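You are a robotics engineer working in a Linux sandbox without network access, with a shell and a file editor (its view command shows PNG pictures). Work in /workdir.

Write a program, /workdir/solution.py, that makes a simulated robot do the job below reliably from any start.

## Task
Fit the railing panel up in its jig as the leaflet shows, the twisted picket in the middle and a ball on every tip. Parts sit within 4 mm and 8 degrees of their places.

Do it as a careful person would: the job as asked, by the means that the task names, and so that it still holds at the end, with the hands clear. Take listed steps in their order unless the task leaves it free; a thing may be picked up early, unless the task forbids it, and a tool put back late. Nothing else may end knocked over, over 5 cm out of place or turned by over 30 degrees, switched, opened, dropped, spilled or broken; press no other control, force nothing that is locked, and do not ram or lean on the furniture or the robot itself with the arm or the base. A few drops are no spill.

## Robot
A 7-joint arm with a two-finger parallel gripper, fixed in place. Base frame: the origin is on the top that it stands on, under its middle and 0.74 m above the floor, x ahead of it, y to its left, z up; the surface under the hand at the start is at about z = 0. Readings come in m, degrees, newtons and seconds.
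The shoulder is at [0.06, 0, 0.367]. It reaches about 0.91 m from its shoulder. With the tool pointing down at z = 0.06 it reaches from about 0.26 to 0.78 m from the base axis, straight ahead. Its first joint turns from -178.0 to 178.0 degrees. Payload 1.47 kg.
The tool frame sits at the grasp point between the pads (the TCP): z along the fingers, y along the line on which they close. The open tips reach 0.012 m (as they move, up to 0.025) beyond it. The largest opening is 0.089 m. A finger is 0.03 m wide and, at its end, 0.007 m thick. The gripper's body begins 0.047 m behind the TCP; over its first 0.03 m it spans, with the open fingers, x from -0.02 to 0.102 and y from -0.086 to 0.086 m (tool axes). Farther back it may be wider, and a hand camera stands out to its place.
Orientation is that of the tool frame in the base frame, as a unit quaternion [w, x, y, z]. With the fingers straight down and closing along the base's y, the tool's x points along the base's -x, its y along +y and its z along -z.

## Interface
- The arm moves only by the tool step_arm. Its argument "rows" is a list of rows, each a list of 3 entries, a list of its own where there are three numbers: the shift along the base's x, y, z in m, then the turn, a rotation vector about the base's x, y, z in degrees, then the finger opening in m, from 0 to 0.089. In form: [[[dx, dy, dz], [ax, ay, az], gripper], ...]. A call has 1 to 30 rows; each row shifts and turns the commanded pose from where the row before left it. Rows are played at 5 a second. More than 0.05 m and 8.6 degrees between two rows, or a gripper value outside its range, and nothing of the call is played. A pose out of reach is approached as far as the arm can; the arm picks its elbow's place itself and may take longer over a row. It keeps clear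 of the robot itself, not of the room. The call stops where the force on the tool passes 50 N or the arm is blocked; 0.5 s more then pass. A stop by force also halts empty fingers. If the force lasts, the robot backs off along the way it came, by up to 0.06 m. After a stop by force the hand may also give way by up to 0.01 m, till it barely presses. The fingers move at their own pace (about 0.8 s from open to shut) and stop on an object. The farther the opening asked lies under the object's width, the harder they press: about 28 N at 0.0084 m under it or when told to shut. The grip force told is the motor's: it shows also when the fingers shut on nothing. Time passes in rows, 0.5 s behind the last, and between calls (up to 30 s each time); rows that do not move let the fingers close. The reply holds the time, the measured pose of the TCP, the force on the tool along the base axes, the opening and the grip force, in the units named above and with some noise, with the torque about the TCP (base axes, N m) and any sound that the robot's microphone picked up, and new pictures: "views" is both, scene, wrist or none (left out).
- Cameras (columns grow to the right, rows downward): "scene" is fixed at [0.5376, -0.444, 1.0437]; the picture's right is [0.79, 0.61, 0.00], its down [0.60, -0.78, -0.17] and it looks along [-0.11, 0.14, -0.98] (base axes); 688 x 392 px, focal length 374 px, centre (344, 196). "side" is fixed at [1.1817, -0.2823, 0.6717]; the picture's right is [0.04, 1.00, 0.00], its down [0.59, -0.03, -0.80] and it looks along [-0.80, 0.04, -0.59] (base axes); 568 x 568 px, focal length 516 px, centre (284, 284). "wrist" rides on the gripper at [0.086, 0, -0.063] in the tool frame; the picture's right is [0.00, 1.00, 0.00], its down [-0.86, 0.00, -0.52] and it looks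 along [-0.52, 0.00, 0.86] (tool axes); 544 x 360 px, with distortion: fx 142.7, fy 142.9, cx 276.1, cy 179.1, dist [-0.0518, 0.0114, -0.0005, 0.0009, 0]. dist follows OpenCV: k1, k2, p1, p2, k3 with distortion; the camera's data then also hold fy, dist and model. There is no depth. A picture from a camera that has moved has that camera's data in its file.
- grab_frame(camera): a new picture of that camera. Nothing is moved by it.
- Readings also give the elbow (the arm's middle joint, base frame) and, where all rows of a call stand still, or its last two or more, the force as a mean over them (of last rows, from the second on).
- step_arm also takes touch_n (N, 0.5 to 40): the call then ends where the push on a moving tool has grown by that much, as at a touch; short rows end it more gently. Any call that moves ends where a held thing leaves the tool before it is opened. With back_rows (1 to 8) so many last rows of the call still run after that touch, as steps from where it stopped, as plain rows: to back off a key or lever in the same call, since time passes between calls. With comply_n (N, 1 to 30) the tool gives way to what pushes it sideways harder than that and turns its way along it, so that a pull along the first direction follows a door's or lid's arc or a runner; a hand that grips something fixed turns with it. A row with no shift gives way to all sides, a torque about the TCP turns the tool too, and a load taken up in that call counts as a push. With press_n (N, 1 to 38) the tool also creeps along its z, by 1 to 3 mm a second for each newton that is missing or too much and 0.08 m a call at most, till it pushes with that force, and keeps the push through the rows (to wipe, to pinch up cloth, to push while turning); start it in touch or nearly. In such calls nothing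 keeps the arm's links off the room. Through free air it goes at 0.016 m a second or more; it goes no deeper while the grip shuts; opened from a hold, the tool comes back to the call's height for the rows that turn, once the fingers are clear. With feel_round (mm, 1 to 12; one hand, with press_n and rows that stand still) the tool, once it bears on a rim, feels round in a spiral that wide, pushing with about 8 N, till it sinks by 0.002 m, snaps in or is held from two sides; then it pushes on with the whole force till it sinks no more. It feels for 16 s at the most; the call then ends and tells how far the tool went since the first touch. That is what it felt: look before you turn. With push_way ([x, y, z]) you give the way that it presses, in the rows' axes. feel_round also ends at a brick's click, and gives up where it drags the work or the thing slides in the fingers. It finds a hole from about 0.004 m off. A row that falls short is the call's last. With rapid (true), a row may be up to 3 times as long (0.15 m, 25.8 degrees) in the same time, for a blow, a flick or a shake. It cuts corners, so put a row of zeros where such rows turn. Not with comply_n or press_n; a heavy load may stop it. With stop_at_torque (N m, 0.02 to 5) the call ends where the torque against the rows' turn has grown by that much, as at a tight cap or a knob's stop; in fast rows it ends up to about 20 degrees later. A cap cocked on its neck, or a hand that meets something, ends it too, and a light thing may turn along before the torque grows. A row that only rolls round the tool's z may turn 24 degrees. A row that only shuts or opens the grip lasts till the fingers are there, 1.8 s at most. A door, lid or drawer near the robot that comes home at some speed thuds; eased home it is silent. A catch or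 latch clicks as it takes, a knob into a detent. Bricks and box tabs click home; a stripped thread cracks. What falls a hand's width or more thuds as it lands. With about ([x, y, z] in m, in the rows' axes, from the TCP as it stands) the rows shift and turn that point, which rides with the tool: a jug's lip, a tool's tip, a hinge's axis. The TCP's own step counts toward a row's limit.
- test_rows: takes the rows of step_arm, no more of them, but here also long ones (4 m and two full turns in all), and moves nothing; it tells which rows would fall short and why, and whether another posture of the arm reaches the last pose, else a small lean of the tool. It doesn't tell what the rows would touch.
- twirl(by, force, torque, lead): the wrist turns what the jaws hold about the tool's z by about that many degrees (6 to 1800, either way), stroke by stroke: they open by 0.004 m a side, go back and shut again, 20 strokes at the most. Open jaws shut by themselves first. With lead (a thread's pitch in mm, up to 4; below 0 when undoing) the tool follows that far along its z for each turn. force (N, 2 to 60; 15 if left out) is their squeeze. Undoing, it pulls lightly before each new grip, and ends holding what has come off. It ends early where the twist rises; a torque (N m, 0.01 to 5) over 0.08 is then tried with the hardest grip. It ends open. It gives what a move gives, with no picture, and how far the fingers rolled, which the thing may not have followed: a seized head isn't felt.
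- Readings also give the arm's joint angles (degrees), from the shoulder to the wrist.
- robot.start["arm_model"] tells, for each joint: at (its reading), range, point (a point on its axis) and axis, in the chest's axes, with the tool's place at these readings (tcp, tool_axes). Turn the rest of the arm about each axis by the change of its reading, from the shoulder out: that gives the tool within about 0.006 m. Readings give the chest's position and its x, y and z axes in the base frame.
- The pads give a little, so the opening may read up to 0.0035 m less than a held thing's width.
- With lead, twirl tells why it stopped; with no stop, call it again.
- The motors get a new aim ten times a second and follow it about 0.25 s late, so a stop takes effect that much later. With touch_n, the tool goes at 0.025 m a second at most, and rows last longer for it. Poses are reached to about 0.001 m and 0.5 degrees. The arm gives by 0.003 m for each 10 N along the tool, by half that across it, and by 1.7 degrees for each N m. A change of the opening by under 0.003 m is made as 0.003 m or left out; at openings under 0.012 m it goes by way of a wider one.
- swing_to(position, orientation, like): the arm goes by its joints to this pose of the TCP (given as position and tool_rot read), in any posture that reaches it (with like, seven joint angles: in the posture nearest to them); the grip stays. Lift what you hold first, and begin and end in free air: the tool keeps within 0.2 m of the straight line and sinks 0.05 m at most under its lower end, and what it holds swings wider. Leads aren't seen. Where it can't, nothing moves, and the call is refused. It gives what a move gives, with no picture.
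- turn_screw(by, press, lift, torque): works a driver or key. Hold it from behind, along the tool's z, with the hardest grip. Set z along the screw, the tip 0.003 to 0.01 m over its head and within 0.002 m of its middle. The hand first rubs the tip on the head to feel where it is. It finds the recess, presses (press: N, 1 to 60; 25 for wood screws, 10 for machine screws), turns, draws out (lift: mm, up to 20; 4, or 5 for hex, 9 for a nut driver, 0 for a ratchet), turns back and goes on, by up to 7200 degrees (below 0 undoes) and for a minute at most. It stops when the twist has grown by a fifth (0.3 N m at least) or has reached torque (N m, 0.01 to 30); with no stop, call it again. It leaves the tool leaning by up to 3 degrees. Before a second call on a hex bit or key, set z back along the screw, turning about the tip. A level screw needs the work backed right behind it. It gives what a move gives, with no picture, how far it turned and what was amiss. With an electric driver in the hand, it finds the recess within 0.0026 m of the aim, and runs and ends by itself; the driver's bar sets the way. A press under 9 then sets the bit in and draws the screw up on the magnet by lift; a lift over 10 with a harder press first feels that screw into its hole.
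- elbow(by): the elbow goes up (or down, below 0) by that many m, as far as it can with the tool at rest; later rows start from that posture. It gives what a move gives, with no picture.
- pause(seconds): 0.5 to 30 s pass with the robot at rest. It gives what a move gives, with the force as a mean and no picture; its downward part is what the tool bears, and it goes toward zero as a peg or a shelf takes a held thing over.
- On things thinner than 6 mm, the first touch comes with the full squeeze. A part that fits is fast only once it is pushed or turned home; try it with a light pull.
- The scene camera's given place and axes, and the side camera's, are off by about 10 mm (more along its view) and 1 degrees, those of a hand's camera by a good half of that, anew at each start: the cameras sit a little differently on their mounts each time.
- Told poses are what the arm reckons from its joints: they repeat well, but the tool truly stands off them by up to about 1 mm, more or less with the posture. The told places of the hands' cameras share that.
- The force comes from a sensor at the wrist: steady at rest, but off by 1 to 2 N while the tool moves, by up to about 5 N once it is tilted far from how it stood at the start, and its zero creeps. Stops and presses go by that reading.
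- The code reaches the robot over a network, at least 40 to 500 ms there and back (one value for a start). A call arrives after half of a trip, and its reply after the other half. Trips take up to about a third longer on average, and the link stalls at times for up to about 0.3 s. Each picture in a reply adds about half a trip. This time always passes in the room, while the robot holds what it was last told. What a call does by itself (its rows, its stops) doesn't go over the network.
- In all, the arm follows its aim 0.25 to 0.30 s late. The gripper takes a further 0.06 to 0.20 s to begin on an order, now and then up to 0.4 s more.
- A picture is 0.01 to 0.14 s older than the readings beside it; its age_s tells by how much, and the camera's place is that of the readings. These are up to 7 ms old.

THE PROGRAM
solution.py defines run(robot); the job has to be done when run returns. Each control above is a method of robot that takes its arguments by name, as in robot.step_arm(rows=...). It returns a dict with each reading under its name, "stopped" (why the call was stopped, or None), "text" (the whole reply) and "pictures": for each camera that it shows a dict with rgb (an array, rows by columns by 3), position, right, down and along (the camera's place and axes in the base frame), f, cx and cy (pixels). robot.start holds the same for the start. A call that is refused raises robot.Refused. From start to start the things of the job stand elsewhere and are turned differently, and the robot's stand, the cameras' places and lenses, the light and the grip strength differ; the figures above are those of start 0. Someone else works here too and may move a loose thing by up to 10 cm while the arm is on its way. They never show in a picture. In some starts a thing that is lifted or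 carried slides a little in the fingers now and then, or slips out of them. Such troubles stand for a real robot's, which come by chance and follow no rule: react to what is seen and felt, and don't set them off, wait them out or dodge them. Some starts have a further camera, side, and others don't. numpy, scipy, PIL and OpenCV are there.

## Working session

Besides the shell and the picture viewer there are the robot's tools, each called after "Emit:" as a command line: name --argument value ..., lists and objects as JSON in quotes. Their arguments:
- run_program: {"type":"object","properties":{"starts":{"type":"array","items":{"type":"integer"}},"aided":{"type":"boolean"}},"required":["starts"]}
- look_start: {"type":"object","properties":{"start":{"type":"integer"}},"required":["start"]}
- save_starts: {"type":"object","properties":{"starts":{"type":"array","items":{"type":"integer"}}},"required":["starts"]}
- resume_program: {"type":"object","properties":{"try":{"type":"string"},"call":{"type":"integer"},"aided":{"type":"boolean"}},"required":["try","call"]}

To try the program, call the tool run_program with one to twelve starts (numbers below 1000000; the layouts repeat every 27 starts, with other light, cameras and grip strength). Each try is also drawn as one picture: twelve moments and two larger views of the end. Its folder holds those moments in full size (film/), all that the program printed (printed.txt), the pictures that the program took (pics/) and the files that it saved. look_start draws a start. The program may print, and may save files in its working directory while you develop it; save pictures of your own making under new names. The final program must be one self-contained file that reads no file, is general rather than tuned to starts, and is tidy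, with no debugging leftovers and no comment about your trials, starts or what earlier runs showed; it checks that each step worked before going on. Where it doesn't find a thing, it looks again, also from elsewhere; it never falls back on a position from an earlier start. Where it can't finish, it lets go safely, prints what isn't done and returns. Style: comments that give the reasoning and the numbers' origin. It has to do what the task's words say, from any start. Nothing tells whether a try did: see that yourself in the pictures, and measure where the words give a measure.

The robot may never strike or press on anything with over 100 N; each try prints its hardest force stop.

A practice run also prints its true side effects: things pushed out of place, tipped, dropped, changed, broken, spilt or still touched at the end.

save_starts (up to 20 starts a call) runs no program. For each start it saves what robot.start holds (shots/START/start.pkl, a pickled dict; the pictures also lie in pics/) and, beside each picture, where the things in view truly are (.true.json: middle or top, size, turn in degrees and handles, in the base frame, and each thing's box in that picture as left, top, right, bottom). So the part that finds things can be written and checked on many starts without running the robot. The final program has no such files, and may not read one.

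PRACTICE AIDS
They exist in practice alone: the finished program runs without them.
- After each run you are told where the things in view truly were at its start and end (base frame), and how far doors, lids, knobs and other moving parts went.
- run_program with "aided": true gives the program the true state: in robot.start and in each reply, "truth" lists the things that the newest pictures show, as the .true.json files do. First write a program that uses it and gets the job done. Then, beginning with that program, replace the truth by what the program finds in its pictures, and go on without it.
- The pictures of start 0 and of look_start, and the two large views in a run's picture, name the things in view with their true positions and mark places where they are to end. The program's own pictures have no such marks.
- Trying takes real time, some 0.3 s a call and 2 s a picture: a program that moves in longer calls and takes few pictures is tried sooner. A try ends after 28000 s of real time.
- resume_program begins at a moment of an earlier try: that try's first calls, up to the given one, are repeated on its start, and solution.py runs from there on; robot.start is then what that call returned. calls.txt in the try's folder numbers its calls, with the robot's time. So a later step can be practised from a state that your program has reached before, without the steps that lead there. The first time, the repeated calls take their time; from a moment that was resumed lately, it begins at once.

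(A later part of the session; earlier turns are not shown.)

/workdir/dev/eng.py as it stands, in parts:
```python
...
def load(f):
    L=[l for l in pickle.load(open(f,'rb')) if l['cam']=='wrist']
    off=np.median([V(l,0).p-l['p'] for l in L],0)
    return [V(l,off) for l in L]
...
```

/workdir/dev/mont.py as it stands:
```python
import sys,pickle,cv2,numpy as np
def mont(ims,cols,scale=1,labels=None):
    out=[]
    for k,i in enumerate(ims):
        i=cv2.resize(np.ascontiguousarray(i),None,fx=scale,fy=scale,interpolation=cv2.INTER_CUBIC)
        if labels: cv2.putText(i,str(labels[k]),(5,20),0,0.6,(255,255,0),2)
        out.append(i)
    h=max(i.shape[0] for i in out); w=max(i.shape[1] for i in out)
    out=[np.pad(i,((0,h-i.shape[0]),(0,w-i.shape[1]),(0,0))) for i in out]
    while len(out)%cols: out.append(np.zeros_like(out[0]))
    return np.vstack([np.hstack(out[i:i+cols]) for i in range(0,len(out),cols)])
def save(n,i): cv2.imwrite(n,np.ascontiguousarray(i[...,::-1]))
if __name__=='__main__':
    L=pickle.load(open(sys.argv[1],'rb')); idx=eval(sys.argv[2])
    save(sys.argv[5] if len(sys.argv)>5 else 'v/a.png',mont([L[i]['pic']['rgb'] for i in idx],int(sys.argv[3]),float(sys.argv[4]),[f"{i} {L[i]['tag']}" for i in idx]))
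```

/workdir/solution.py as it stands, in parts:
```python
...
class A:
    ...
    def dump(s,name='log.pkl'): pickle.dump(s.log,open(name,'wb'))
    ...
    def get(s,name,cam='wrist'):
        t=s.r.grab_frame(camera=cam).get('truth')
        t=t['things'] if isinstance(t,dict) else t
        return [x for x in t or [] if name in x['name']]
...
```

View /workdir/runs/017_start0/film.png

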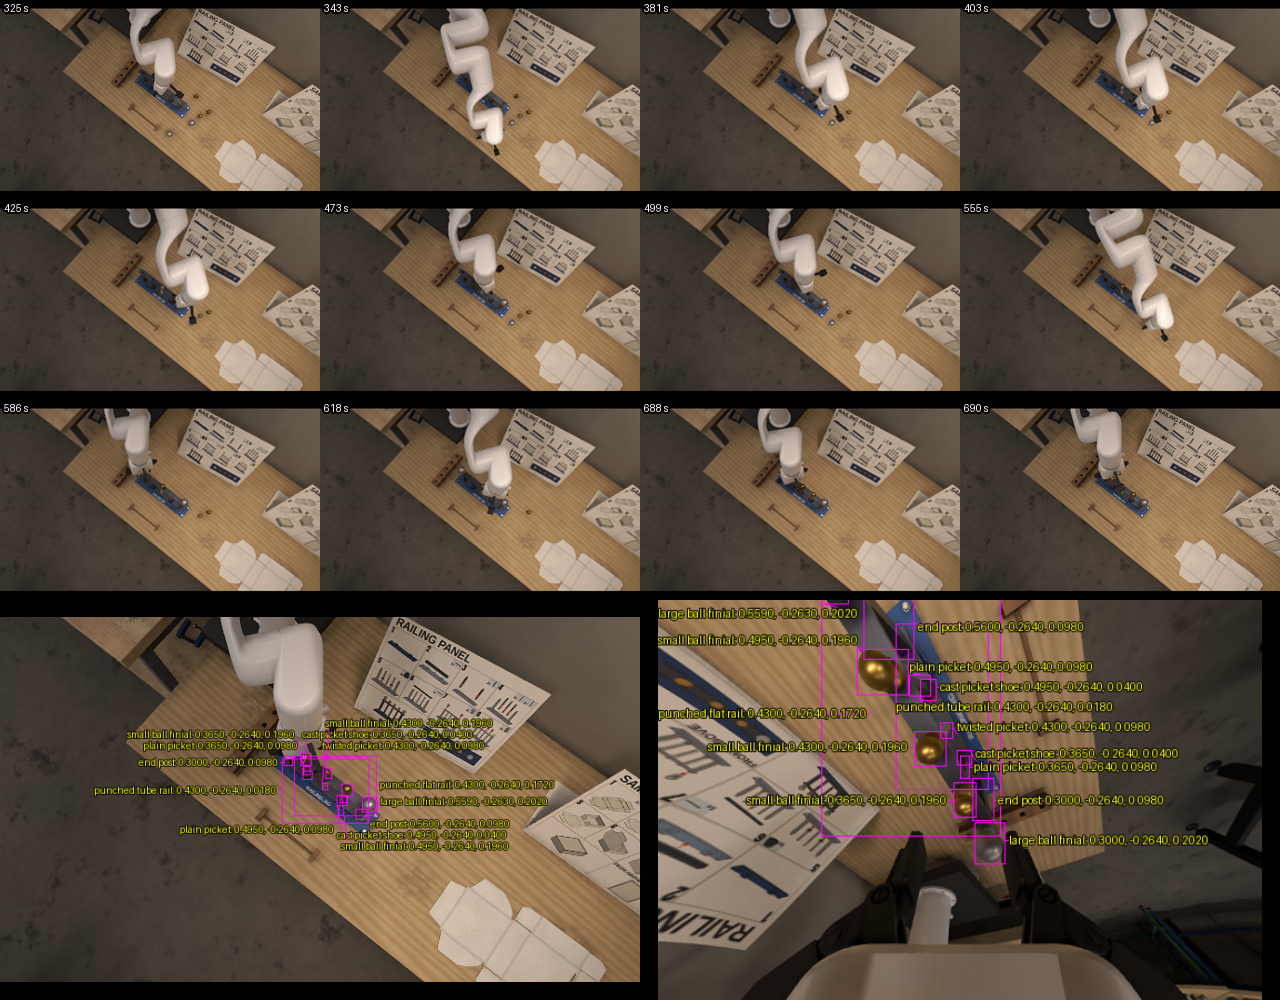

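```bash
cd /workdir; cat dev/lay.py; python3 - <<'E'
import json,glob,numpy as np
import pickle
for s in range(27):
    T={}
    for f in glob.glob(f'shots/{s}/pics/*.true.json'):
        for t in json.load(open(f))['things']: T[(t['name'],tuple(t['centre']))]=t
    T=list(T.values()); L=[t for t in T if 'leaflet' in t['name']]
    P=[t for t in T if 'finial' in t['name'] or 'shoe' in t['name']]
    o=[t['name'] for t in T if not any(k in t['name'] for k in('finial','shoe','picket','post','rail','leaflet'))]
    line=f'{s} n={len(P)} side={len(glob.glob(f"shots/{s}/pics/*side.png"))} '
    for l in L:
        a=np.radians(l['yaw']); R=np.array([[np.cos(a),-np.sin(a)],[np.sin(a),np.cos(a)]])
        d=[np.linalg.norm(np.maximum(np.abs((np.array(p['centre'][:2])-l['centre'][:2])@R)-np.array(l['size'][:2])/2,0)) for p in P]
        line+=f"{l['centre']} {l['size']} {l['yaw']} d={min(d):.3f} "
    c=np.array([p['centre'][:2] for p in P]); D=np.linalg.norm(c[:,None]-c,axis=2)+np.eye(len(c))
    print(line,'dmin %.3f'%D.min(),'xmin',c[:,0].min(),o)
E
```

```text
import json,glob,pickle,sys
for s in range(27):
    d=pickle.load(open(f'shots/{s}/start.pkl','rb'))
    T={}
    for c in ['scene','side','wrist']:
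        try: t=json.load(open(f'shots/{s}/pics/000_{c}.true.json'))['things']
        except: continue
        for x in t: T[(x['name'],tuple(x['centre']))]=x
    ab={'punched flat rail':'F','punched tube rail':'T','cast picket shoe':'sh','large ball finial':'L','small ball finial':'s','leaflet':'leaf'}
    print(s,d['position'],len(d['pictures']),' '.join(f"{ab.get(k[0],k[0][:3])}({x['centre'][0]*1000:.0f},{x['centre'][1]*1000:.0f}"+(f",{x['centre'][2]*1000:.0f},y{x['yaw']:.0f},t{x['tilt']})" if 'rail' in k[0] or x['tilt'] or 'leaf' in k[0] else ')') for k,x in sorted(T.items()) if not(('picket' in k[0] and 'shoe' not in k[0] or 'post' in k[0]) and abs(x['centre'][0]-.17)<1e-3)), ''.join(k[0][0] for k,x in sorted(T.items(),key=lambda a:a[0][1][1]) if ('picket' in k[0] and 'shoe' not in k[0] or 'post' in k[0])))
0 n=7 side=1  dmin 0.057 xmin 0.598 []
1 n=7 side=1  dmin 0.052 xmin 0.572 []
2 n=7 side=1 [0.509, -0.005, 0.133] [0.42, 0.193, 0.265] 0.0 d=0.064  dmin 0.064 xmin 0.587 []
3 n=7 side=1  dmin 0.073 xmin 0.563 []
4 n=7 side=1  dmin 0.060 xmin 0.649 []
5 n=7 side=1  dmin 0.053 xmin 0.606 []
6 n=7 side=1 [0.561, 0.069, 0.133] [0.42, 0.193, 0.265] 7.0 d=0.092  dmin 0.058 xmin 0.582 []
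7 n=7 side=1  dmin 0.055 xmin 0.578 []
8 n=7 side=1  dmin 0.057 xmin 0.602 []
9 n=7 side=1 [0.468, 0.104, 0.133] [0.42, 0.193, 0.265] -20.0 d=0.075  dmin 0.080 xmin 0.589 []
10 n=7 side=1 [0.421, -0.033, 0.133] [0.42, 0.193, 0.265] 13.0 d=0.065  dmin 0.071 xmin 0.655 []
11 n=7 side=1 [0.531, 0.12, 0.133] [0.42, 0.193, 0.265] 2.0 d=0.144  dmin 0.072 xmin 0.582 []
12 n=7 side=1  dmin 0.061 xmin 0.602 []
13 n=7 side=1  dmin 0.072 xmin 0.541 []
14 n=7 side=1  dmin 0.068 xmin 0.561 []
15 n=7 side=1  dmin 0.055 xmin 0.597 []
16 n=7 side=1 [0.489, 0.12, 0.133] [0.42, 0.193, 0.265] -4.0 d=0.141  dmin 0.048 xmin 0.586 []
17 n=7 side=1  dmin 0.067 xmin 0.556 []
18 n=7 side=1  dmin 0.058 xmin 0.586 []
19 n=7 side=1 [0.426, 0.053, 0.133] [0.42, 0.193, 0.265] 0.0 d=0.112  dmin 0.069 xmin 0.592 []
20 n=7 side=1  dmin 0.058 xmin 0.612 []
21 n=7 side=1 [0.383, 0.141, 0.133] [0.42, 0.193, 0.265] -1.0 d=0.191  dmin 0.056 xmin 0.558 []
22 n=7 side=1 [0.482, 0.003, 0.133] [0.42, 0.193, 0.265] 3.0 d=0.069  dmin 0.045 xmin 0.562 []
23 n=7 side=1  dmin 0.056 xmin 0.636 []
24 n=7 side=1  dmin 0.047 xmin 0.182 []
25 n=7 side=1 [0.488, 0.096, 0.133] [0.42, 0.193, 0.265] -17.0 d=0.093  dmin 0.052 xmin 0.638 []
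26 n=7 side=1  dmin 0.050 xmin 0.571 []
```

```bash
cd /workdir; python3 - <<'E'
import sys; sys.path.insert(0,'dev')
from mont import *
ids=list(range(27))
ims=[pickle.load(open(f'shots/{s}/start.pkl','rb'))['pictures']['scene']['rgb'] for s in ids]
save('v/a.png',mont(ims,5,0.58,ids))
E
```

```text
(no output)
```

View /workdir/v/a.png

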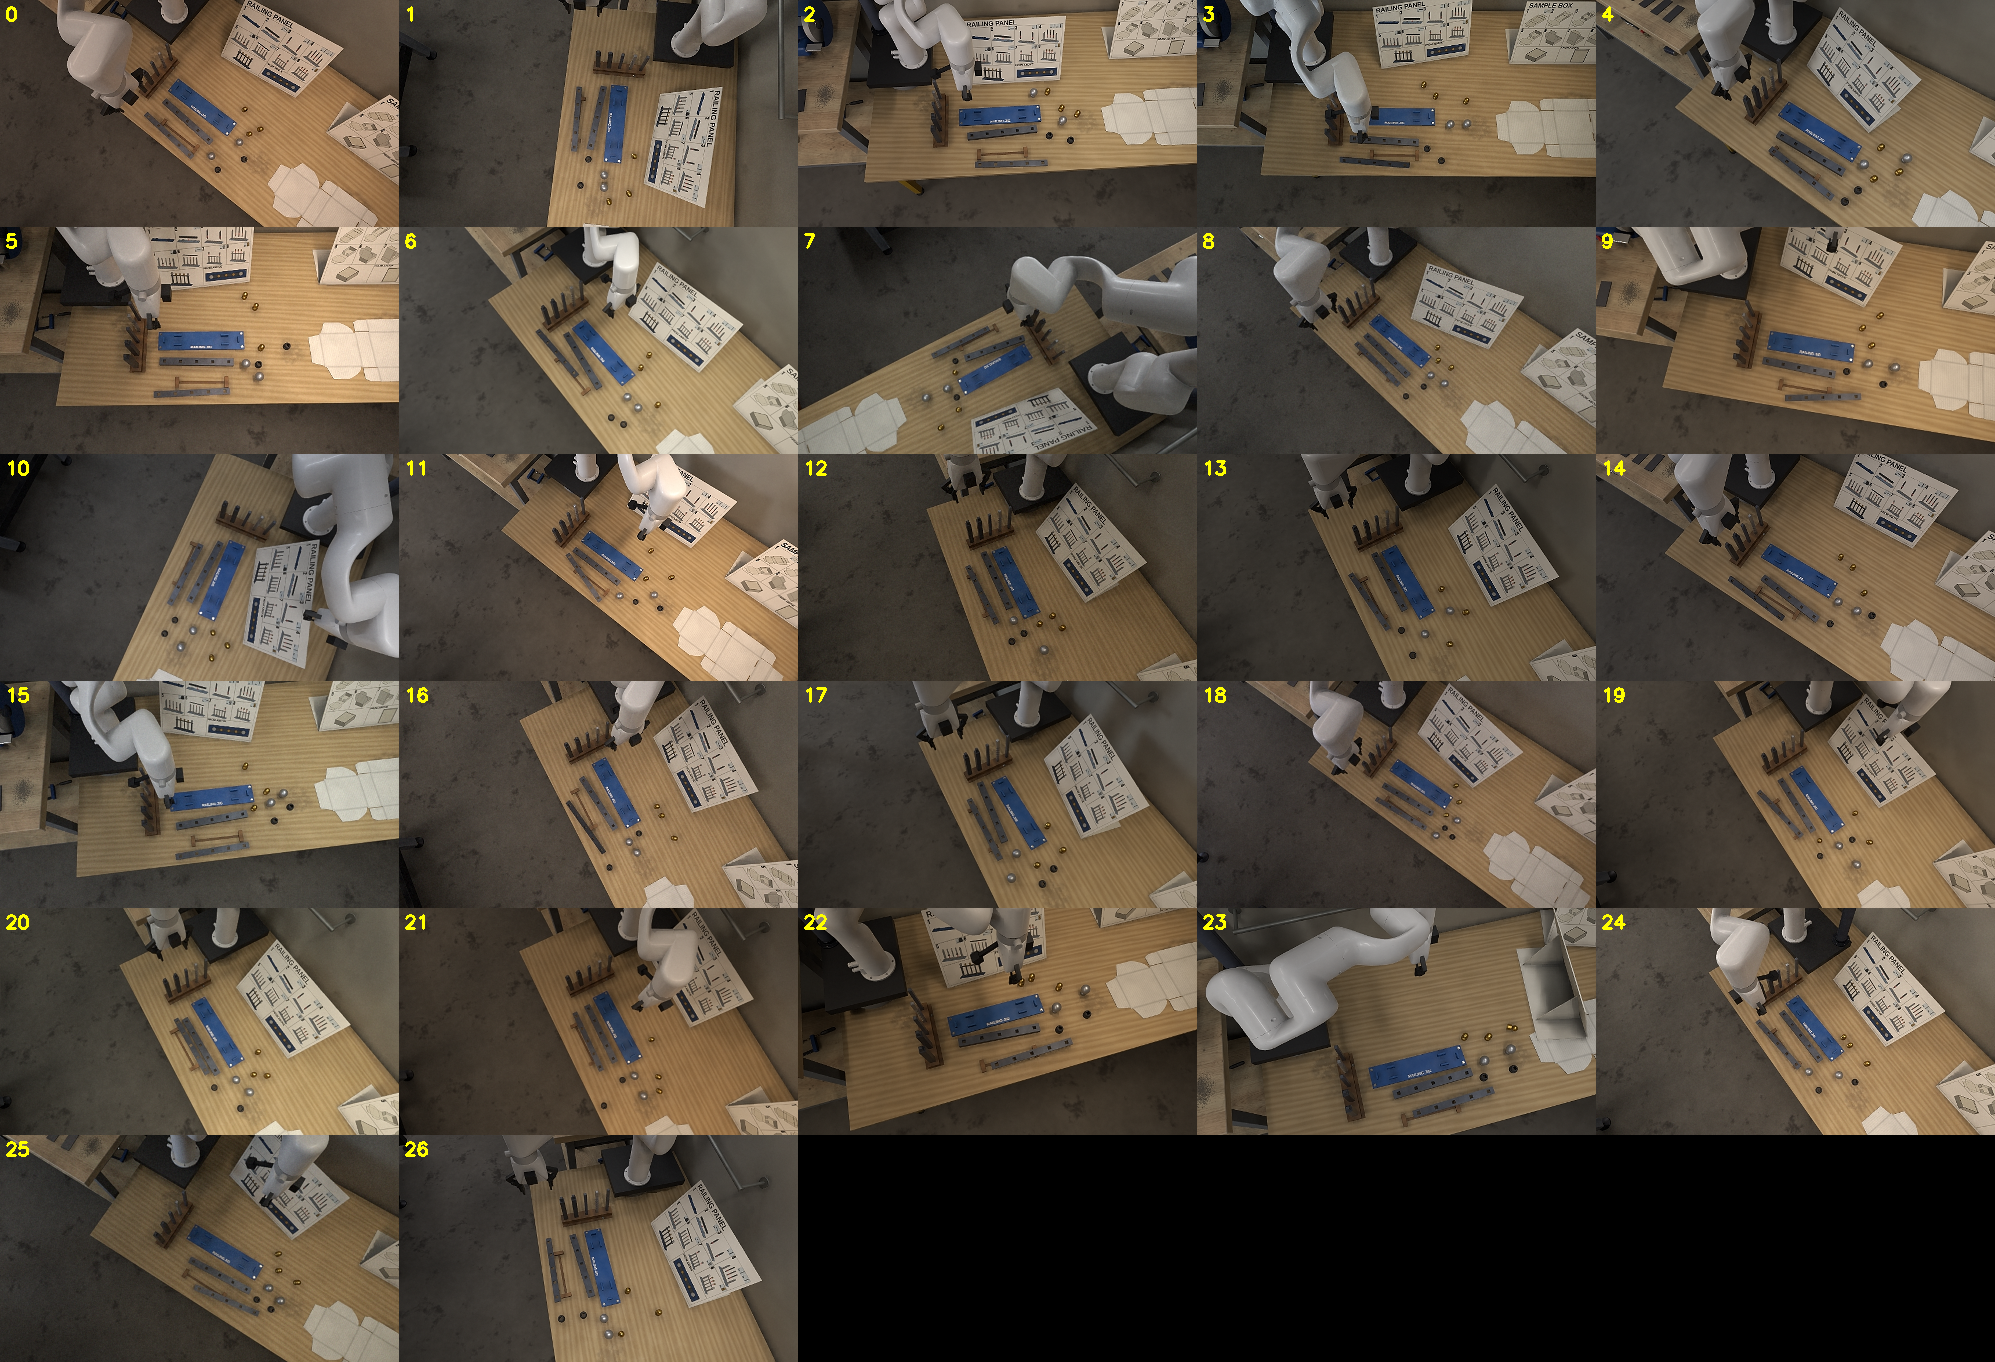

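```bash
mkdir -p /workdir/dev/src; cd /workdir; cat > dev/src/10_head.py <<'E'
"""Fit up the railing panel in its jig, in the order of the leaflet."""

import cv2
import numpy as np
from scipy.spatial.transform import Rotation

MM = 0.001
EX, EY, EZ = np.eye(3)


def unit(v):
    return v / np.linalg.norm(v, axis=-1, keepdims=True)


def turn(axis, degrees):
    return Rotation.from_rotvec(np.radians(degrees) * np.asarray(axis, float)).as_matrix()


def rotvec(R):
    """The rotation vector of a matrix, in degrees."""
    return Rotation.from_matrix(R).as_rotvec(degrees=True)


def heading(v):
    return np.degrees(np.arctan2(v[1], v[0]))


def wrap(angle, period=360.0):
    return (angle + period / 2) % period - period / 2


class Pose:
    """A rigid placement: a rotation R, then a shift p."""

    def __init__(self, p=(0, 0, 0), R=np.eye(3)):
        self.p, self.R = np.array(p, float), np.array(R, float)

    def __matmul__(self, other):
        return Pose(self.p + self.R @ other.p, self.R @ other.R)

    def __call__(self, points):
        return self.p + np.asarray(points, float) @ self.R.T

    def inv(self):
        return Pose(-self.p @ self.R, self.R.T)

    def moved(self, shift):
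        return Pose(self.p + shift, self.R)

    def at(self, z):
        return Pose([self.p[0], self.p[1], z], self.R)


def hand(yaw, lean=0.0):
    """Tool axes for fingers that point down, with the camera facing the heading `yaw`.

    A positive lean swings the finger tips towards the camera's side, which raises the camera.
    """
    return turn(EZ, yaw) @ turn(EY, lean) @ np.diag([-1.0, 1.0, -1.0])


class Mishap(Exception):
    """A step did not work out; the caller looks again and decides how to go on."""


E
cat > dev/src/20_arm.py <<'E'
def tool_yaw(pose):
    """The `yaw` of hand(), counted so that no move between two poses crosses the wrist's stop.

    The last joint reads about 180 + azimuth - yaw and ends at 175 degrees either way.
    """
    azimuth = heading(pose.p)
    return azimuth + (heading(pose.R[:, 1]) - 90 - azimuth) % 360


class Arm:
    """Moves in absolute poses, on top of the robot's relative rows."""

    def __init__(self, robot):
        self.robot = robot
        self.read(robot.start)
        self.aim = self.pose
        self.opening = min(self.width, 0.089)

    def read(self, reply):
        w, x, y, z = reply["tool_rot"]
        self.reply = reply
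        self.pose = Pose(reply["position"], Rotation.from_quat([x, y, z, w]).as_matrix())
        self.width = reply["grip_width"]
        self.force = np.array(reply["wrist_force"])
        return reply

    def rows_to(self, goal, step, pace):
        start = self.aim
        yaw0, yaw1 = tool_yaw(start), tool_yaw(goal)
        lean0 = turn(EZ, -yaw0) @ start.R
        lean = rotvec(turn(EZ, -yaw1) @ goal.R @ lean0.T)
        count = int(np.ceil(max(np.linalg.norm(goal.p - start.p) / step,
                                (abs(yaw1 - yaw0) + np.linalg.norm(lean)) / pace, 1e-6)))
        axes = [turn(EZ, yaw0 + t * (yaw1 - yaw0)) @ turn(lean, t) @ lean0
                for t in np.linspace(0, 1, count + 1)]
        self.aim = goal
        return [[((goal.p - start.p) / count).tolist(), rotvec(b @ a.T).tolist(), self.opening]
                for a, b in zip(axes, axes[1:])]

    def go(self, *goals, step=0.035, pace=8.0, rest=0, views="none", **options):
        """Pass through the poses, then stand for `rest` rows. Returns why it stopped, or None."""
        rows = [row for goal in goals for row in self.rows_to(goal, step, pace)]
        rows += [[[0, 0, 0], [0, 0, 0], self.opening]] * rest
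        while rows:
            batch, rows = rows[:30], rows[30:]
            self.read(self.robot.step_arm(rows=batch, views="none" if rows else views, **options))
            if self.reply["stopped"] or "press_n" in options:
                self.aim = self.pose
            if self.reply["stopped"]:
                return self.reply["stopped"]
        return None

    def travel(self, *goals, **options):
        """A move through free air: any stop is a mishap."""
        stopped = self.go(*goals, **options)
        if stopped:
            raise Mishap(stopped)

    def settle(self, goal):
        """Reach a pose closely: the joints stick by up to 1 mm, so aim off by what is missing."""
        self.travel(goal, rest=2)
        for _ in range(3):
            miss = (goal.p - self.pose.p) * [1, 1, 0]
            if np.linalg.norm(miss) < 0.5 * MM:
                break
            self.travel(self.aim.moved(miss), rest=2)

    def feel(self, shift, force, step=2 * MM, **options):
        """Shift the tool until it meets that force. Returns True if it did."""
        return bool(self.go(self.aim.moved(shift), step=step, touch_n=force, **options))

    def jaws(self, opening, **options):
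        self.opening = float(np.clip(opening, 0, 0.089))
        self.go(rest=4, **options)


E
cat > dev/collect.py <<'E'
import pickle
np.set_printoptions(suppress=True,linewidth=170,precision=1)
LOG=[]
def run(robot):
    try: job(robot)
    finally: pickle.dump(LOG,open('log.pkl','wb'))
def job(robot):
    a=Arm(robot); T={}
    def things(r):
        t=r.get('truth'); return (t['things'] if isinstance(t,dict) else t) or []
    def log(tag):
        r=a.reply; LOG.append(dict(tag=tag,cam='wrist',pic=r['pictures']['wrist'],p=a.pose.p,R=a.pose.R,g=a.width,truth=things(r),q=r['joint angles'],elbow=r['elbow'])); return things(r)
    def look(tag,*g): a.travel(*g,rest=2,views='wrist'); return log(tag)
    def P(x,y,z,yaw,lean=0): return Pose([x,y,z],hand(yaw,lean))
    def near(ts,name,p):
        ts=[t for t in ts if name in t['name']]; return min(ts,key=lambda t:np.linalg.norm(np.array(t['centre'])[:2]-p[:2]))
    print('start',a.pose.p*1000,a.reply['joint angles'])
    a.travel(a.pose.at(max(0.42,a.pose.p[2])))
    a.read(robot.swing_to(position=[0.45,-0.3,0.40],orientation=[0,1,0,0],like=[-34,0,0,100,0,70,-34])); a.aim=a.pose; print(a.reply['joint angles'],a.reply['stopped'])
    X,Y=0.43,-0.264; al=[]
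    for v in [(0.0,-0.04,0.28,180,20),(0.26,0.06,0.26,180,30),(0.24,-0.12,0.26,180,30),(0.20,-0.03,0.26,90,20),(-0.08,-0.03,0.28,90,20)]: al+=look('survey',P(X+v[0],Y+v[1],*v[2:]))
    for v in [(0,0.0,0.14,90,30),(0,0.02,0.12,90,0),(0.02,0,0.13,0,0),(0.04,0,0.13,135,0),(0.03,0,0.12,180,0),(0.1,0,0.14,180,30)]: look('cal',P(X+v[0],Y+v[1],*v[2:]))
    for v in [(-0.14,0,0.26,180,0),(-0.14,-0.08,0.26,135,0),(-0.22,-0.11,0.26,90,0),(-0.19,-0.06,0.26,0,0)]: look('rack',P(X+v[0],Y+v[1],*v[2:]))
    def held(tag,name,*g):
        t=near(look(tag,*g),name,a.pose.p); d=a.pose.inv()(t['centre']); print(' ',tag,name,d*1000,t['yaw'],t['tilt'],'w',a.width); return t
    def rail(name,w,zg,ztop,depth,force):
        c=np.array(near(al,name,[0,0])['centre']); yaw=near(al,name,[0,0])['yaw']; a.opening=w+0.012
        a.travel(a.aim.at(0.27)); a.travel(P(c[0],c[1],0.27,180+yaw))
        for z in(0.16,0.08,0.08):
            t=near(look('hover',P(c[0],c[1],z,180+yaw)),name,c); c=np.array(t['centre']); yaw=t['yaw']
        print(t); a.settle(P(c[0],c[1],c[2]+0.05,180+yaw)); a.feel([0,0,zg-0.05],5,step=0.004); look('open'); a.jaws(w-0.012); held('grip',name)
        if a.width<w-0.005: raise Mishap('missed')
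        a.travel(a.aim.moved([0,0,0.04]),step=0.01); a.travel(a.aim.at(ztop+0.06)); t=held('carry',name,P(X,Y,ztop+0.06,180))
        e=np.array([X,Y,ztop+0.012])-t['centre']; a.settle(a.pose.moved(e)); held('over',name); z=a.pose.p[2]
        a.feel([0,0,-0.045],force); print('  depth',(z-a.pose.p[2])*1000)
        if z-a.pose.p[2]<depth: raise Mishap('not in')
        look('in'); a.jaws(w+0.015); look('after',a.aim.moved([0,0,0.08]))
    rail('tube',0.030,0.016,0.034,0.024,8)
    for v in [(0,0.0,0.13,180,0),(0,0.02,0.13,90,0)]: look('tube',P(X+v[0],Y+v[1],*v[2:]))
    for y,x,name,lean in [(-0.374,0.56,'post',0),(-0.324,0.30,'post',0),(-0.174,0.365,'plain',30),(-0.224,0.43,'twisted',17),(-0.274,0.495,'plain',0)]:
        a.opening=0.04; a.travel(a.aim.at(0.26),P(0.30,Y,0.26,0,lean)); t=near(look('hover',P(0.17,y,0.235,0,lean)),name,[0.17,y]); print(t['centre'],a.reply['joint angles'],a.reply['elbow'])
        c=t['centre']; a.settle(P(c[0],c[1],0.2,0,lean)); a.feel([0,0,-0.038],5,step=0.004); look('open'); a.jaws(0); held('grip',name)
        a.travel(a.aim.moved([0,0,0.035]),step=0.01); lane=Y+(0.06 if y>Y else -0.06)
        a.travel(a.aim.at(0.235),P(0.23,lane,0.235,0,lean)); held('carry',name,P(x,lane,0.235,0,lean)); t=held('carry',name,P(x,Y,0.235,0,lean))
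        a.settle(a.pose.moved(np.array([x,Y,0.122])-t['centre'])); held('over',name); z=a.pose.p[2]
        a.feel([0,0,-0.03],8); print('  depth',(z-a.pose.p[2])*1000)
        if z-a.pose.p[2]<0.02: raise Mishap('not in')
        look('in'); a.jaws(0.04); look('after',a.aim.at(0.26))
    def row(tag):
        for v in [(0,0.0,0.25,45,0),(0,0.0,0.25,90,0),(0,0,0.25,135,0),(0.05,-0.05,0.25,180,0)]: look(tag,P(X+v[0],Y+v[1],*v[2:]))
    row('row')
    todo={n:sorted({tuple(t['centre']) for t in al if n in t['name']}) for n in('shoe','large','small')}
    def small(name,x,w,zc):
        c=np.array(todo[name].pop()); a.opening=w+0.016; a.travel(a.aim.at(0.28))
        def G(z): return P(c[0],c[1],z,180+heading(c),np.clip((np.hypot(*c[:2])-0.74)*270,0,38))
        a.travel(G(0.28))
        for z in(0.16,0.085,0.085): t=near(look('hover',G(z)),name,c); c=np.array(t['centre'])
        lean=np.clip((np.hypot(*c[:2])-0.74)*270,0,38); print(t['centre'],t['tilt'],'lean %.0f'%lean,a.reply['joint angles'],a.reply['elbow'])
        g=G(zc); g=g.moved(-g.R[:,2]*lean*1e-4) if name!='shoe' else G(0.005+0.015*np.sin(np.radians(lean))*0.6).moved(-g.R[:,2]*0.022)
        a.settle(g.moved([0,0,0.04])); a.feel([0,0,-0.04],5,step=0.004); look('open'); a.jaws(w-0.012); held('grip',name)
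        if a.width<w-0.007: raise Mishap('missed')
        a.travel(a.aim.moved([0,0,0.04]),step=0.01); a.travel(a.aim.at(0.28)); t=held('carry',name,P(x,Y,0.28,40,lean))
        a.settle(a.pose.moved(np.array([x,Y,0.192+t['size'][2]/2])-t['centre'])); t=held('over',name); z=a.pose.p[2]-0.004
        a.feel([0,0,-0.014],2); d=[z-a.pose.p[2]]; ab=np.array(t['centre'])-a.pose.p; ab[2]=0
        for k in range(2):
            if d[-1]>0.006: break
            r=a.read(robot.step_arm(rows=[[[0,0,0],[0,0,2],a.opening]]*30,press_n=3,push_way=[0,0,-1],stop_at_torque=0.06,about=ab.tolist())); d.append(z-a.pose.p[2]); ab=turn(EZ,60)@ab
        a.aim=a.pose; print('  depth',np.array(d)*1000,tool_yaw(a.pose))
        if d[-1]<0.005: raise Mishap('not in')
        a.go(Pose(a.aim.p,turn(EZ,-3)@a.aim.R)); a.feel([0,0,-0.05],4); print('  depth',(z-a.pose.p[2])*1000); held('in',name)
        a.jaws(w+0.016); look('after',a.aim.at(0.28))
    small('shoe',0.495,0.029,0); small('shoe',0.365,0.029,0); row('row')
    rail('flat',0.025,0.022,0.186,0.02,8); row('row')
    small('large',0.56,0.036,0.034); small('large',0.30,0.036,0.034)
    for x in(0.365,0.43,0.495): small('small',x,0.024,0.029)
    for v in [(0,0.0,0.29,90,0),(0,-0.02,0.29,90,-25)]: look('end',P(X+v[0],Y+v[1],*v[2:]))
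E
cat dev/src/10_head.py dev/src/20_arm.py dev/collect.py > solution.py
```

```text
(no output)
```

Emit:
run_program --starts '[1,9]' --aided true

```text
start 1: the program ran to its end; ended at 753 s after 368 calls; force stops 0; side effects: none; picture: runs/018_start1/film.png
truly, at the start (base frame, m): punched tube rail middle [0.413, -0.355, 0.01], turned -6.0 degrees; punched flat rail middle [0.429, -0.447, 0.016], turned 2.0 degrees; end post middle [0.17, -0.374, 0.098], turned 0.0 degrees; end post middle [0.17, -0.324, 0.098], turned 0.0 degrees; plain picket middle [0.17, -0.274, 0.094], turned 0.0 degrees; twisted picket middle [0.17, -0.224, 0.094], turned 0.0 degrees; plain picket middle [0.17, -0.174, 0.094], turned 0.0 degrees; cast picket shoe middle [0.607, -0.374, 0.012], turned -21.0 degrees; cast picket shoe middle [0.724, -0.396, 0.012], turned -39.0 degrees; large ball finial middle [0.666, -0.296, 0.026], turned 1.0 degrees; small ball finial middle [0.572, -0.169, 0.02], turned 23.0 degrees; small ball finial middle [0.779, -0.263, 0.02], turned 13.0 degrees; small ball finial middle [0.736, -0.178, 0.02], turned 20.0 degrees; large ball finial middle [0.718, -0.292, 0.026], turned 1.0 degrees
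truly, at the end (base frame, m): punched tube rail middle [0.43, -0.264, 0.018], turned 0.0 degrees; punched flat rail middle [0.43, -0.264, 0.172], turned 0.0 degrees; end post middle [0.56, -0.264, 0.098], turned 2.0 degrees; end post middle [0.3, -0.264, 0.098], turned 2.0 degrees; plain picket middle [0.495, -0.264, 0.098], turned 3.0 degrees; twisted picket middle [0.43, -0.264, 0.098], turned 3.0 degrees; plain picket middle [0.365, -0.265, 0.098], turned 0.0 degrees; cast picket shoe middle [0.365, -0.264, 0.04], turned -90.0 degrees; cast picket shoe middle [0.495, -0.264, 0.04], turned -89.0 degrees; large ball finial middle [0.3, -0.265, 0.202], turned -87.0 degrees; small ball finial middle [0.495, -0.265, 0.196], turned -88.0 degrees; small ball finial middle [0.364, -0.265, 0.196], turned -90.0 degrees; small ball finial middle [0.43, -0.265, 0.196], turned -87.0 degrees; large ball finial middle [0.559, -0.264, 0.202], turned -87.0 degrees; leaflet middle [0.49, 0.003, 0.133], turned -6.0 degrees
 0.0284
  depth [ 2.3  4.7 10.6] 108.2126852603621
  depth 60.2
  in shoe [ 0.7 -0.9 19.1] -87.0 1 w 0.0284
[0.607, -0.374, 0.012] 0 lean 0 [-34.1, 55.9, -0.3, 73.1, 0.4, 51.1, -3.0] [0.2851, -0.1529, 0.4879]
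  grip shoe [-0.2 -1.1 15.6] -21.0 0 w 0.0284
  carry shoe [-1.3 -0.4 16. ] -130.0 0 w 0.0284
  over shoe [-0.7 -1.  15.8] -129.0 0 w 0.0284
  depth [ 2.7 10. ] 86.27343431668857
  depth 58.7
  in shoe [-0.9 -0.7 16. ] -87.0 0 w 0.0284
{'name': 'punched flat rail', 'centre': [0.429, -0.447, 0.016], 'size': [0.3, 0.025, 0.008], 'yaw': 2.0, 'tilt': 0, 'foot_top_z': [0.012, 0.02]}
  grip flat [ 0.2 -0.1 23.1] 2.0 0 w 0.0248
  carry flat [-0.8 -0.4 22.9] 0.0 0 w 0.0248
  over flat [-0.3 -0.2 22.9] 0.0 0 w 0.0248
  depth 26.599999999999984
[0.718, -0.292, 0.026] 0 lean 9 [-22.1, 62.1, -2.9, 64.6, 3.9, 43.9, -4.0] [0.322, -0.1089, 0.458]
  grip large [-2.  -1.3  9. ] 1.0 0 w 0.0353
  carry large [-3.3  0.3  8.8] -117.0 0 w 0.0353
  over large [-3.2  0.4  9.1] -117.0 0 w 0.0353
  depth [2.3 9.4] 72.88526681643438
  depth 12.6
  in large [-3.2 -0.9  8.5] -87.0 1 w 0.0353
[0.666, -0.296, 0.026] 0 lean 0 [-22.4, 59.1, -5.9, 67.3, 6.7, 53.9, -5.0] [0.3149, -0.1111, 0.4719]
  grip large [-0.7 -0.6  8.8] 1.0 0 w 0.0353
  carry large [-1.9 -0.2  8.2] -115.0 0 w 0.0353
  over large [-1.4 -0.4  8. ] -115.0 0 w 0.0353
  depth [2.7 9.5] 69.6367089725465
  depth 12.800000000000006
  in large [-1.7 -0.2  8.3] -87.0 0 w 0.0353
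[0.779, -0.263, 0.02] 0 lean 22 [-19.7, 65.2, -0.7, 64.2, 2.1, 28.3, -2.5] [0.3309, -0.0979, 0.4421]
  grip small [-21.3  -0.6  23.3] 14.0 0 w 0.0229
  carry small [-22.7  -0.5  22.8] -107.0 0 w 0.0229
  over small [-22.5  -0.1  23.1] -107.0 0 w 0.0229
  depth [2.5 9.8] 69.58602965508075
  depth 12.399999999999995
  in small [-27.2  -0.3  17.6] -90.0 13 w 0.0121
[0.736, -0.178, 0.02] 0 lean 5 [-6.8, 61.9, -13.1, 64.5, 14.9, 50.7, -8.2] [0.3389, -0.045, 0.4602]
  grip small [-0.8 -0.7 10. ] 20.0 0 w 0.0236
  carry small [-2.   0.2  8.5] -106.0 0 w 0.0236
  over small [-1.6 -0.3  9.4] -106.0 0 w 0.0236
  depth [ 2.4 10.4] 63.23515613776983
  depth 12.00000000000001
  in small [-1.7 -0.8  9.4] -87.0 0 w 0.0236
[0.572, -0.169, 0.02] 0 lean 0 [1.9, 37.5, -20.9, 111.1, 21.9, 35.5, -16.6] [0.2782, -0.011, 0.5701]
  grip small [ 0. -1.  9.] 23.0 0 w 0.0239
  carry small [-1.1 -0.   7.7] -101.0 0 w 0.0239
  over small [-1.  -0.3  8.8] -101.0 0 w 0.0239
  depth [2.1 8.5] 57.8976747469956
  depth 11.099999999999998
  in small [ 0.  -0.5  8.7] -88.0 0 w 0.0236

start 9: the program crashed; ended at 80 s after 39 calls; force stops 0; side effects: rl tube is still touched; picture: runs/018_start9/film.png
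truly, at the start (base frame, m): punched tube rail middle [0.393, -0.36, 0.01], turned -2.0 degrees; punched flat rail middle [0.505, -0.462, 0.015], turned 10.0 degrees; end post middle [0.17, -0.374, 0.098], turned 0.0 degrees; end post middle [0.17, -0.324, 0.098], turned 0.0 degrees; plain picket middle [0.17, -0.274, 0.094], turned 0.0 degrees; twisted picket middle [0.17, -0.224, 0.094], turned 0.0 degrees; plain picket middle [0.17, -0.174, 0.094], turned 0.0 degrees; cast picket shoe middle [0.589, -0.344, 0.012], turned 2.0 degrees; cast picket shoe middle [0.741, -0.372, 0.012], turned -11.0 degrees; large ball finial middle [0.667, -0.302, 0.026], turned -14.0 degrees; small ball finial middle [0.632, -0.153, 0.02], turned 22.0 degrees; small ball finial middle [0.678, -0.222, 0.02], turned 27.0 degrees; small ball finial middle [0.702, -0.086, 0.02], turned -4.0 degrees; large ball finial middle [0.775, -0.3, 0.026], turned -12.0 degrees; leaflet middle [0.468, 0.104, 0.133], turned -20.0 degrees
truly, at the end (base frame, m): punched tube rail middle [0.431, -0.264, 0.03], turned 0.0 degrees; punched flat rail middle [0.505, -0.462, 0.015], turned 10.0 degrees; end post middle [0.17, -0.374, 0.098], turned 0.0 degrees; end post middle [0.17, -0.324, 0.098], turned 0.0 degrees; plain picket middle [0.17, -0.274, 0.094], turned 0.0 degrees; twisted picket middle [0.17, -0.224, 0.094], turned 0.0 degrees; plain picket middle [0.17, -0.174, 0.094], turned 0.0 degrees; cast picket shoe middle [0.589, -0.344, 0.012], turned 2.0 degrees; cast picket shoe middle [0.741, -0.372, 0.012], turned -11.0 degrees; large ball finial middle [0.667, -0.302, 0.026], turned -14.0 degrees; small ball finial middle [0.632, -0.153, 0.02], turned 22.0 degrees; small ball finial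 middle [0.678, -0.222, 0.02], turned 27.0 degrees; small ball finial middle [0.702, -0.086, 0.02], turned -4.0 degrees; large ball finial middle [0.775, -0.3, 0.026], turned -12.0 degrees; leaflet middle [0.468, 0.104, 0.133], turned -20.0 degrees
start [436.6  30.2 337.9] [82.0, -46.7, -60.9, 130.4, -40.3, 80.0, -140.5]
[-25.0, 2.6, -13.1, 102.0, 0.9, 75.5, -38.3] None
{'name': 'punched tube rail', 'centre': [0.393, -0.36, 0.01], 'size': [0.3, 0.03, 0.02], 'yaw': -2.0, 'tilt': 0, 'foot_top_z': [0.0, 0.02]}
  grip tube [ 0.7  0.4 15.2] -2.0 0 w 0.03
  carry tube [ 0.4  0.1 14.7] 0.0 0 w 0.03
  over tube [ 0.6  0.7 14.9] 0.0 0 w 0.03
  depth 14.900000000000004
Traceback (most recent call last):
  File "solution.py", line 146, in run
    try: job(robot)
         ~~~^^^^^^^
  File "solution.py", line 179, in job
    rail('tube',0.030,0.016,0.034,0.024,8)
    ~~~~^^^^^^^^^^^^^^^^^^^^^^^^^^^^^^^^^^
  File "solution.py", line 177, in rail
    if z-a.pose.p[2]<depth: raise Mishap('not in')
                            ^^^^^^^^^^^^^^^^^^^^^^
<run_path>.Mishap: not in
```

```bash
cd /workdir; head -42 runs/018_start1/printed.txt | cut -c1-150; python3 - <<'E'
import pickle
L=pickle.load(open('runs/018_start1/log.pkl','rb')); print(' '.join(f"{i}{l['tag']}" for i,l in enumerate(L)))
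L=pickle.load(open('runs/018_start9/log.pkl','rb')); print(len(L))
E
python3 dev/mont.py runs/018_start9/log.pkl "[0,1,3,4,5,8,11,13,-1]" 3 1.1 v/a.png
```

```text
start [ 104.4 -427.3  360.7] [-87.3, -8.8, 3.0, 120.8, 0.6, 68.0, 95.5]
[-34.5, 2.5, -3.3, 102.0, 0.2, 75.6, -37.9] None
{'name': 'punched tube rail', 'centre': [0.413, -0.355, 0.01], 'size': [0.3, 0.03, 0.02], 'yaw': -6.0, 'tilt': 0, 'foot_top_z': [0.0, 0.02]}
  grip tube [ 0.3 -0.6 15.2] -6.0 0 w 0.0301
  carry tube [ 0.2 -0.7 15.2] 0.0 0 w 0.0301
  over tube [-0.3 -1.1 14.6] 0.0 0 w 0.0301
  depth 26.500000000000004
[0.17, -0.374, 0.098] [-78.6, -7.5, 5.0, 141.5, 1.1, 45.9, 105.7] [0.0669, -0.0119, 0.664]
  grip post [ 0.3  0.1 63.7] 0.0 0 w 0.02
  carry post [ 0.4  0.1 63.9] 0.0 0 w 0.02
  carry post [ 0.4 -0.1 63.2] 0.0 0 w 0.02
  over post [-0.1  0.3 64.1] 0.0 0 w 0.02
  depth 23.399999999999977
[0.17, -0.324, 0.098] [-72.8, -17.0, 1.5, 150.7, 0.7, 46.4, 108.2] [0.051, 0.035, 0.6631]
  grip post [ 0.5 -0.  64.4] 0.0 0 w 0.02
  carry post [ 0.9 -0.3 63.9] 0.0 0 w 0.02
  carry post [ 0.2 -0.5 64.1] 0.0 0 w 0.02
  over post [ 0.1 -0.1 64.5] 0.0 0 w 0.02
  depth 24.2
[0.17, -0.174, 0.094] [-60.1, -28.6, 21.8, 158.8, -9.8, 71.0, 142.6] [0.0282, 0.0942, 0.6481]
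  grip plain [-33.4  -0.5  59.2] 0.0 0 w 0.0121
  carry plain [-33.6   0.1  59.2] 0.0 0 w 0.0121
  carry plain [-33.1   0.1  59.4] 0.0 0 w 0.0121
  over plain [-33.8   0.5  59.2] 0.0 0 w 0.0121
  depth 24.2
[0.17, -0.224, 0.094] [-67.1, -30.4, 14.6, 159.8, -7.5, 59.7, 129.6] [0.0321, 0.101, 0.6451]
  grip twisted [-19.6  -0.2  65.1] 0.0 0 w 0.016
  carry twisted [-19.7   0.6  65.9] 0.0 0 w 0.016
  carry twisted [-20.2   0.6  65.8] 0.0 0 w 0.016
  over twisted [-20.    0.4  65.3] 0.0 0 w 0.016
  depth 25.2
[0.17, -0.274, 0.094] [-75.1, -27.8, 7.1, 159.3, 4.6, 48.3, 108.2] [0.0432, 0.089, 0.6501]
  grip plain [-0.6 -0.6 67.5] 0.0 0 w 0.0121
  carry plain [-0.6 -0.5 67.4] 0.0 0 w 0.0121
  carry plain [-0.2 -0.2 68.2] 0.0 0 w 0.0121
  over plain [-0.3  0.5 68.1] 0.0 0 w 0.0121
  depth 24.499999999999993
[0.724, -0.396, 0.012] 0 lean 23 [-39.4, 67.7, 13.7, 61.1, -19.9, 30.0, 7.4] [0.2921, -0.175, 0.4311]
  grip shoe [ 2.  -0.7 19.5] -40.0 0 w 0.0284
  carry shoe [ 0.4 -0.6 19.7] -152.0 0 w 0.0284
  over shoe [ 0.3 -0.4 20. ] -152.0 0 w 0.0284
  depth [ 2.3  4.7 10.6] 108.2126852603621
0survey 1survey 2survey 3survey 4survey 5cal 6cal 7cal 8cal 9cal 10cal 11rack 12rack 13rack 14rack 15hover 16hover 17hover 18open 19grip 20carry 21over 22in 23after 24tube 25tube 26hover 27open 28grip 29carry 30carry 31over 32in 33after 34hover 35open 36grip 37carry 38carry 39over 40in 41after 42hover 43open 44grip 45carry 46carry 47over 48in 49after 50hover 51open 52grip 53carry 54carry 55over 56in 57after 58hover 59open 60grip 61carry 62carry 63over 64in 65after 66row 67row 68row 69row 70hover 71hover 72hover 73open 74grip 75carry 76over 77in 78after 79hover 80hover 81hover 82open 83grip 84carry 85over 86in 87after 88row 89row 90row 91row 92hover 93hover 94hover 95open 96grip 97carry 98over 99in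 100after 101row 102row 103row 104row 105hover 106hover 107hover 108open 109grip 110carry 111over 112in 113after 114hover 115hover 116hover 117open 118grip 119carry 120over 121in 122after 123hover 124hover 125hover 126open 127grip 128carry 129over 130in 131after 132hover 133hover 134hover 135open 136grip 137carry 138over 139in 140after 141hover 142hover 143hover 144open 145grip 146carry 147over 148in 149after 150end 151end
22
```

View /workdir/v/a.png

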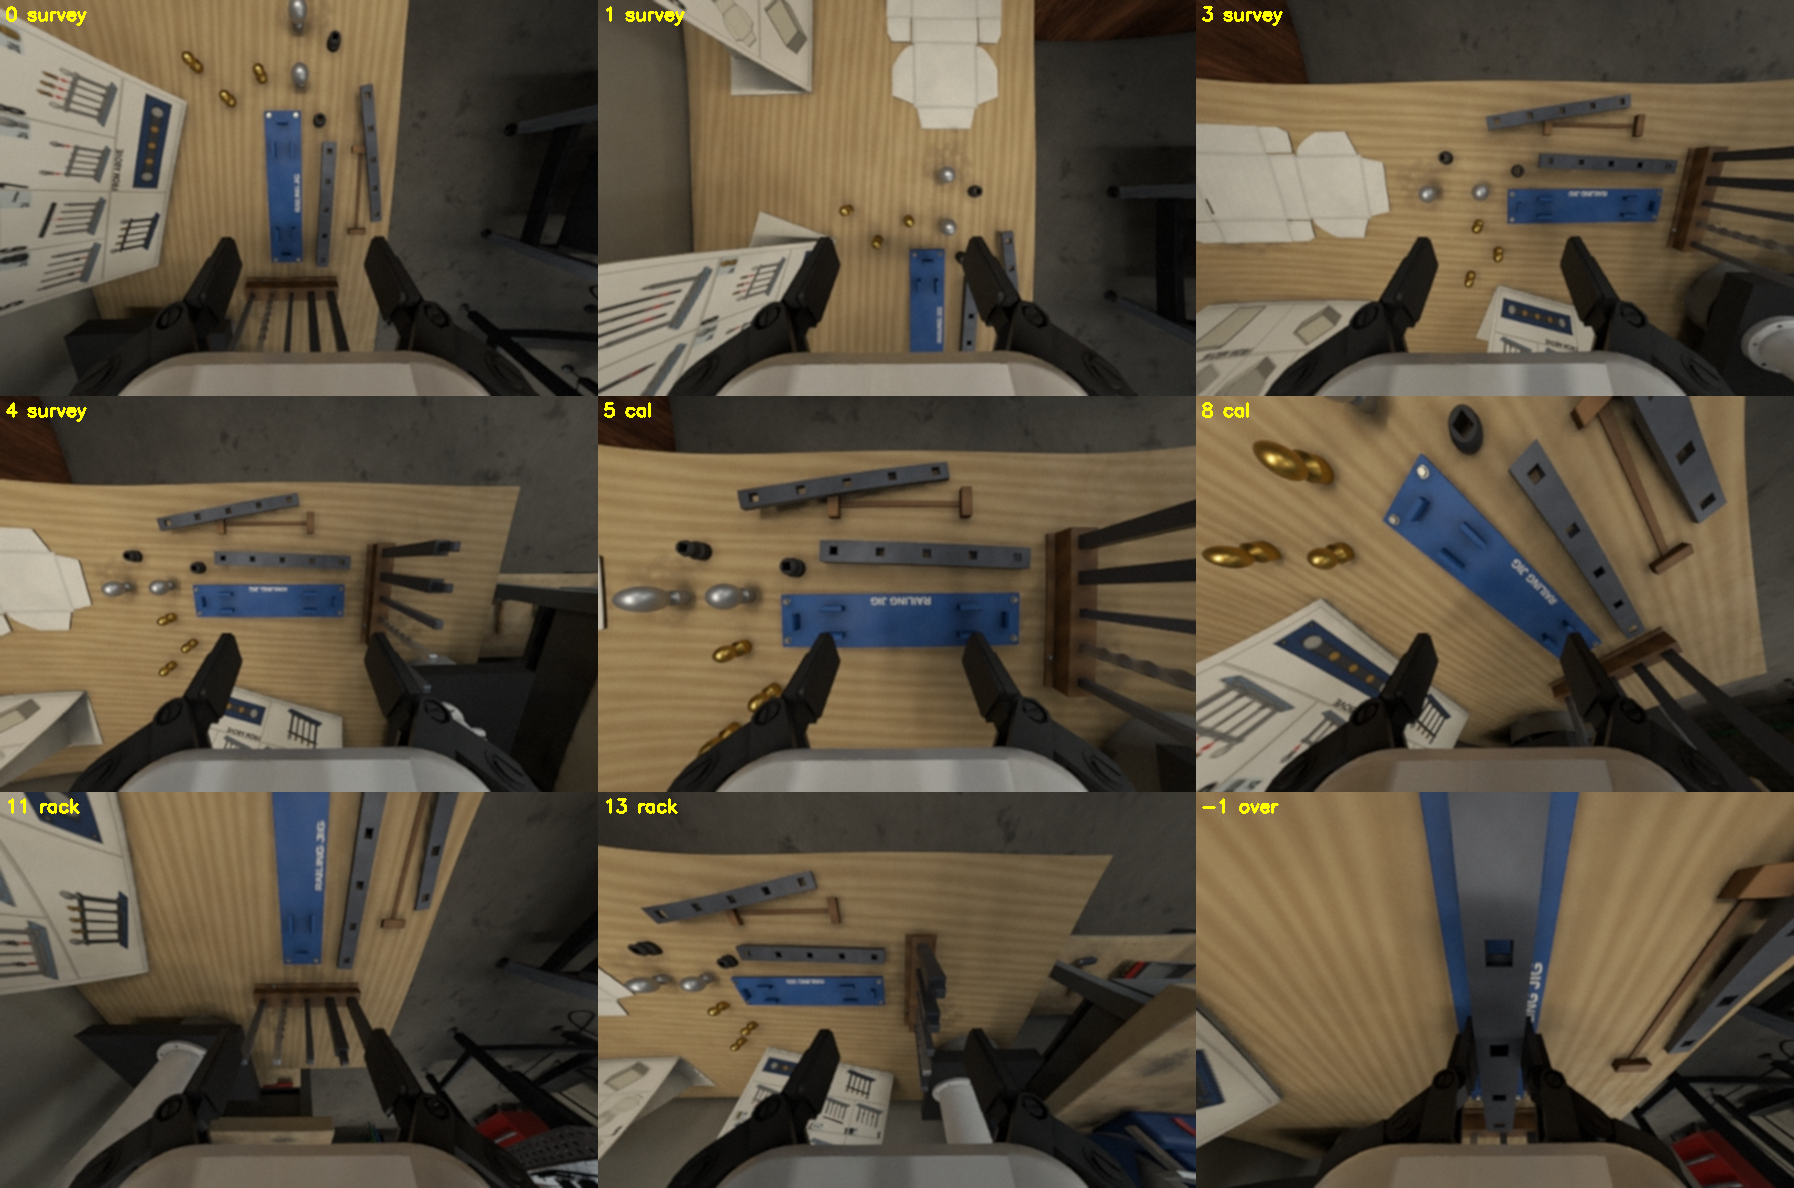

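```bash
cd /workdir; python3 - <<'E'
import pickle,numpy as np
np.set_printoptions(suppress=True,precision=1)
L=pickle.load(open('runs/018_start1/log.pkl','rb'))
for i in range(123,128): print(i,L[i]['p']*1000,L[i]['q'],[t['centre'] for t in L[i]['truth'] if 'small' in t['name']])
E
python3 dev/mont.py runs/018_start1/log.pkl "[125,126,127,30,31,66,67,69,98]" 3 1.1 v/a.png
```

```text
123 [ 779.3 -263.3  160.2] [-19.6, 56.6, -0.9, 66.9, 1.9, 34.1, -2.4] [[0.572, -0.169, 0.02], [0.779, -0.263, 0.02], [0.736, -0.178, 0.02]]
124 [ 779.3 -263.3   85.1] [-19.7, 65.2, -0.7, 64.1, 2.1, 28.3, -2.5] [[0.572, -0.169, 0.02], [0.779, -0.263, 0.02], [0.736, -0.178, 0.02]]
125 [ 779.2 -263.3   85.1] [-19.7, 65.2, -0.7, 64.2, 2.1, 28.3, -2.5] [[0.572, -0.169, 0.02], [0.779, -0.263, 0.02], [0.736, -0.178, 0.02]]
126 [ 786.9 -265.8   49. ] [-19.8, 71.9, -0.5, 58.8, 2.1, 25.7, -2.9] [[0.572, -0.169, 0.02], [0.779, -0.263, 0.02], [0.736, -0.178, 0.02]]
127 [ 788.1 -265.8   51. ] [-20.1, 71.6, -0.1, 59.2, 2.1, 25.0, -3.3] [[0.572, -0.169, 0.02], [0.779, -0.262, 0.021], [0.736, -0.178, 0.02]]
```

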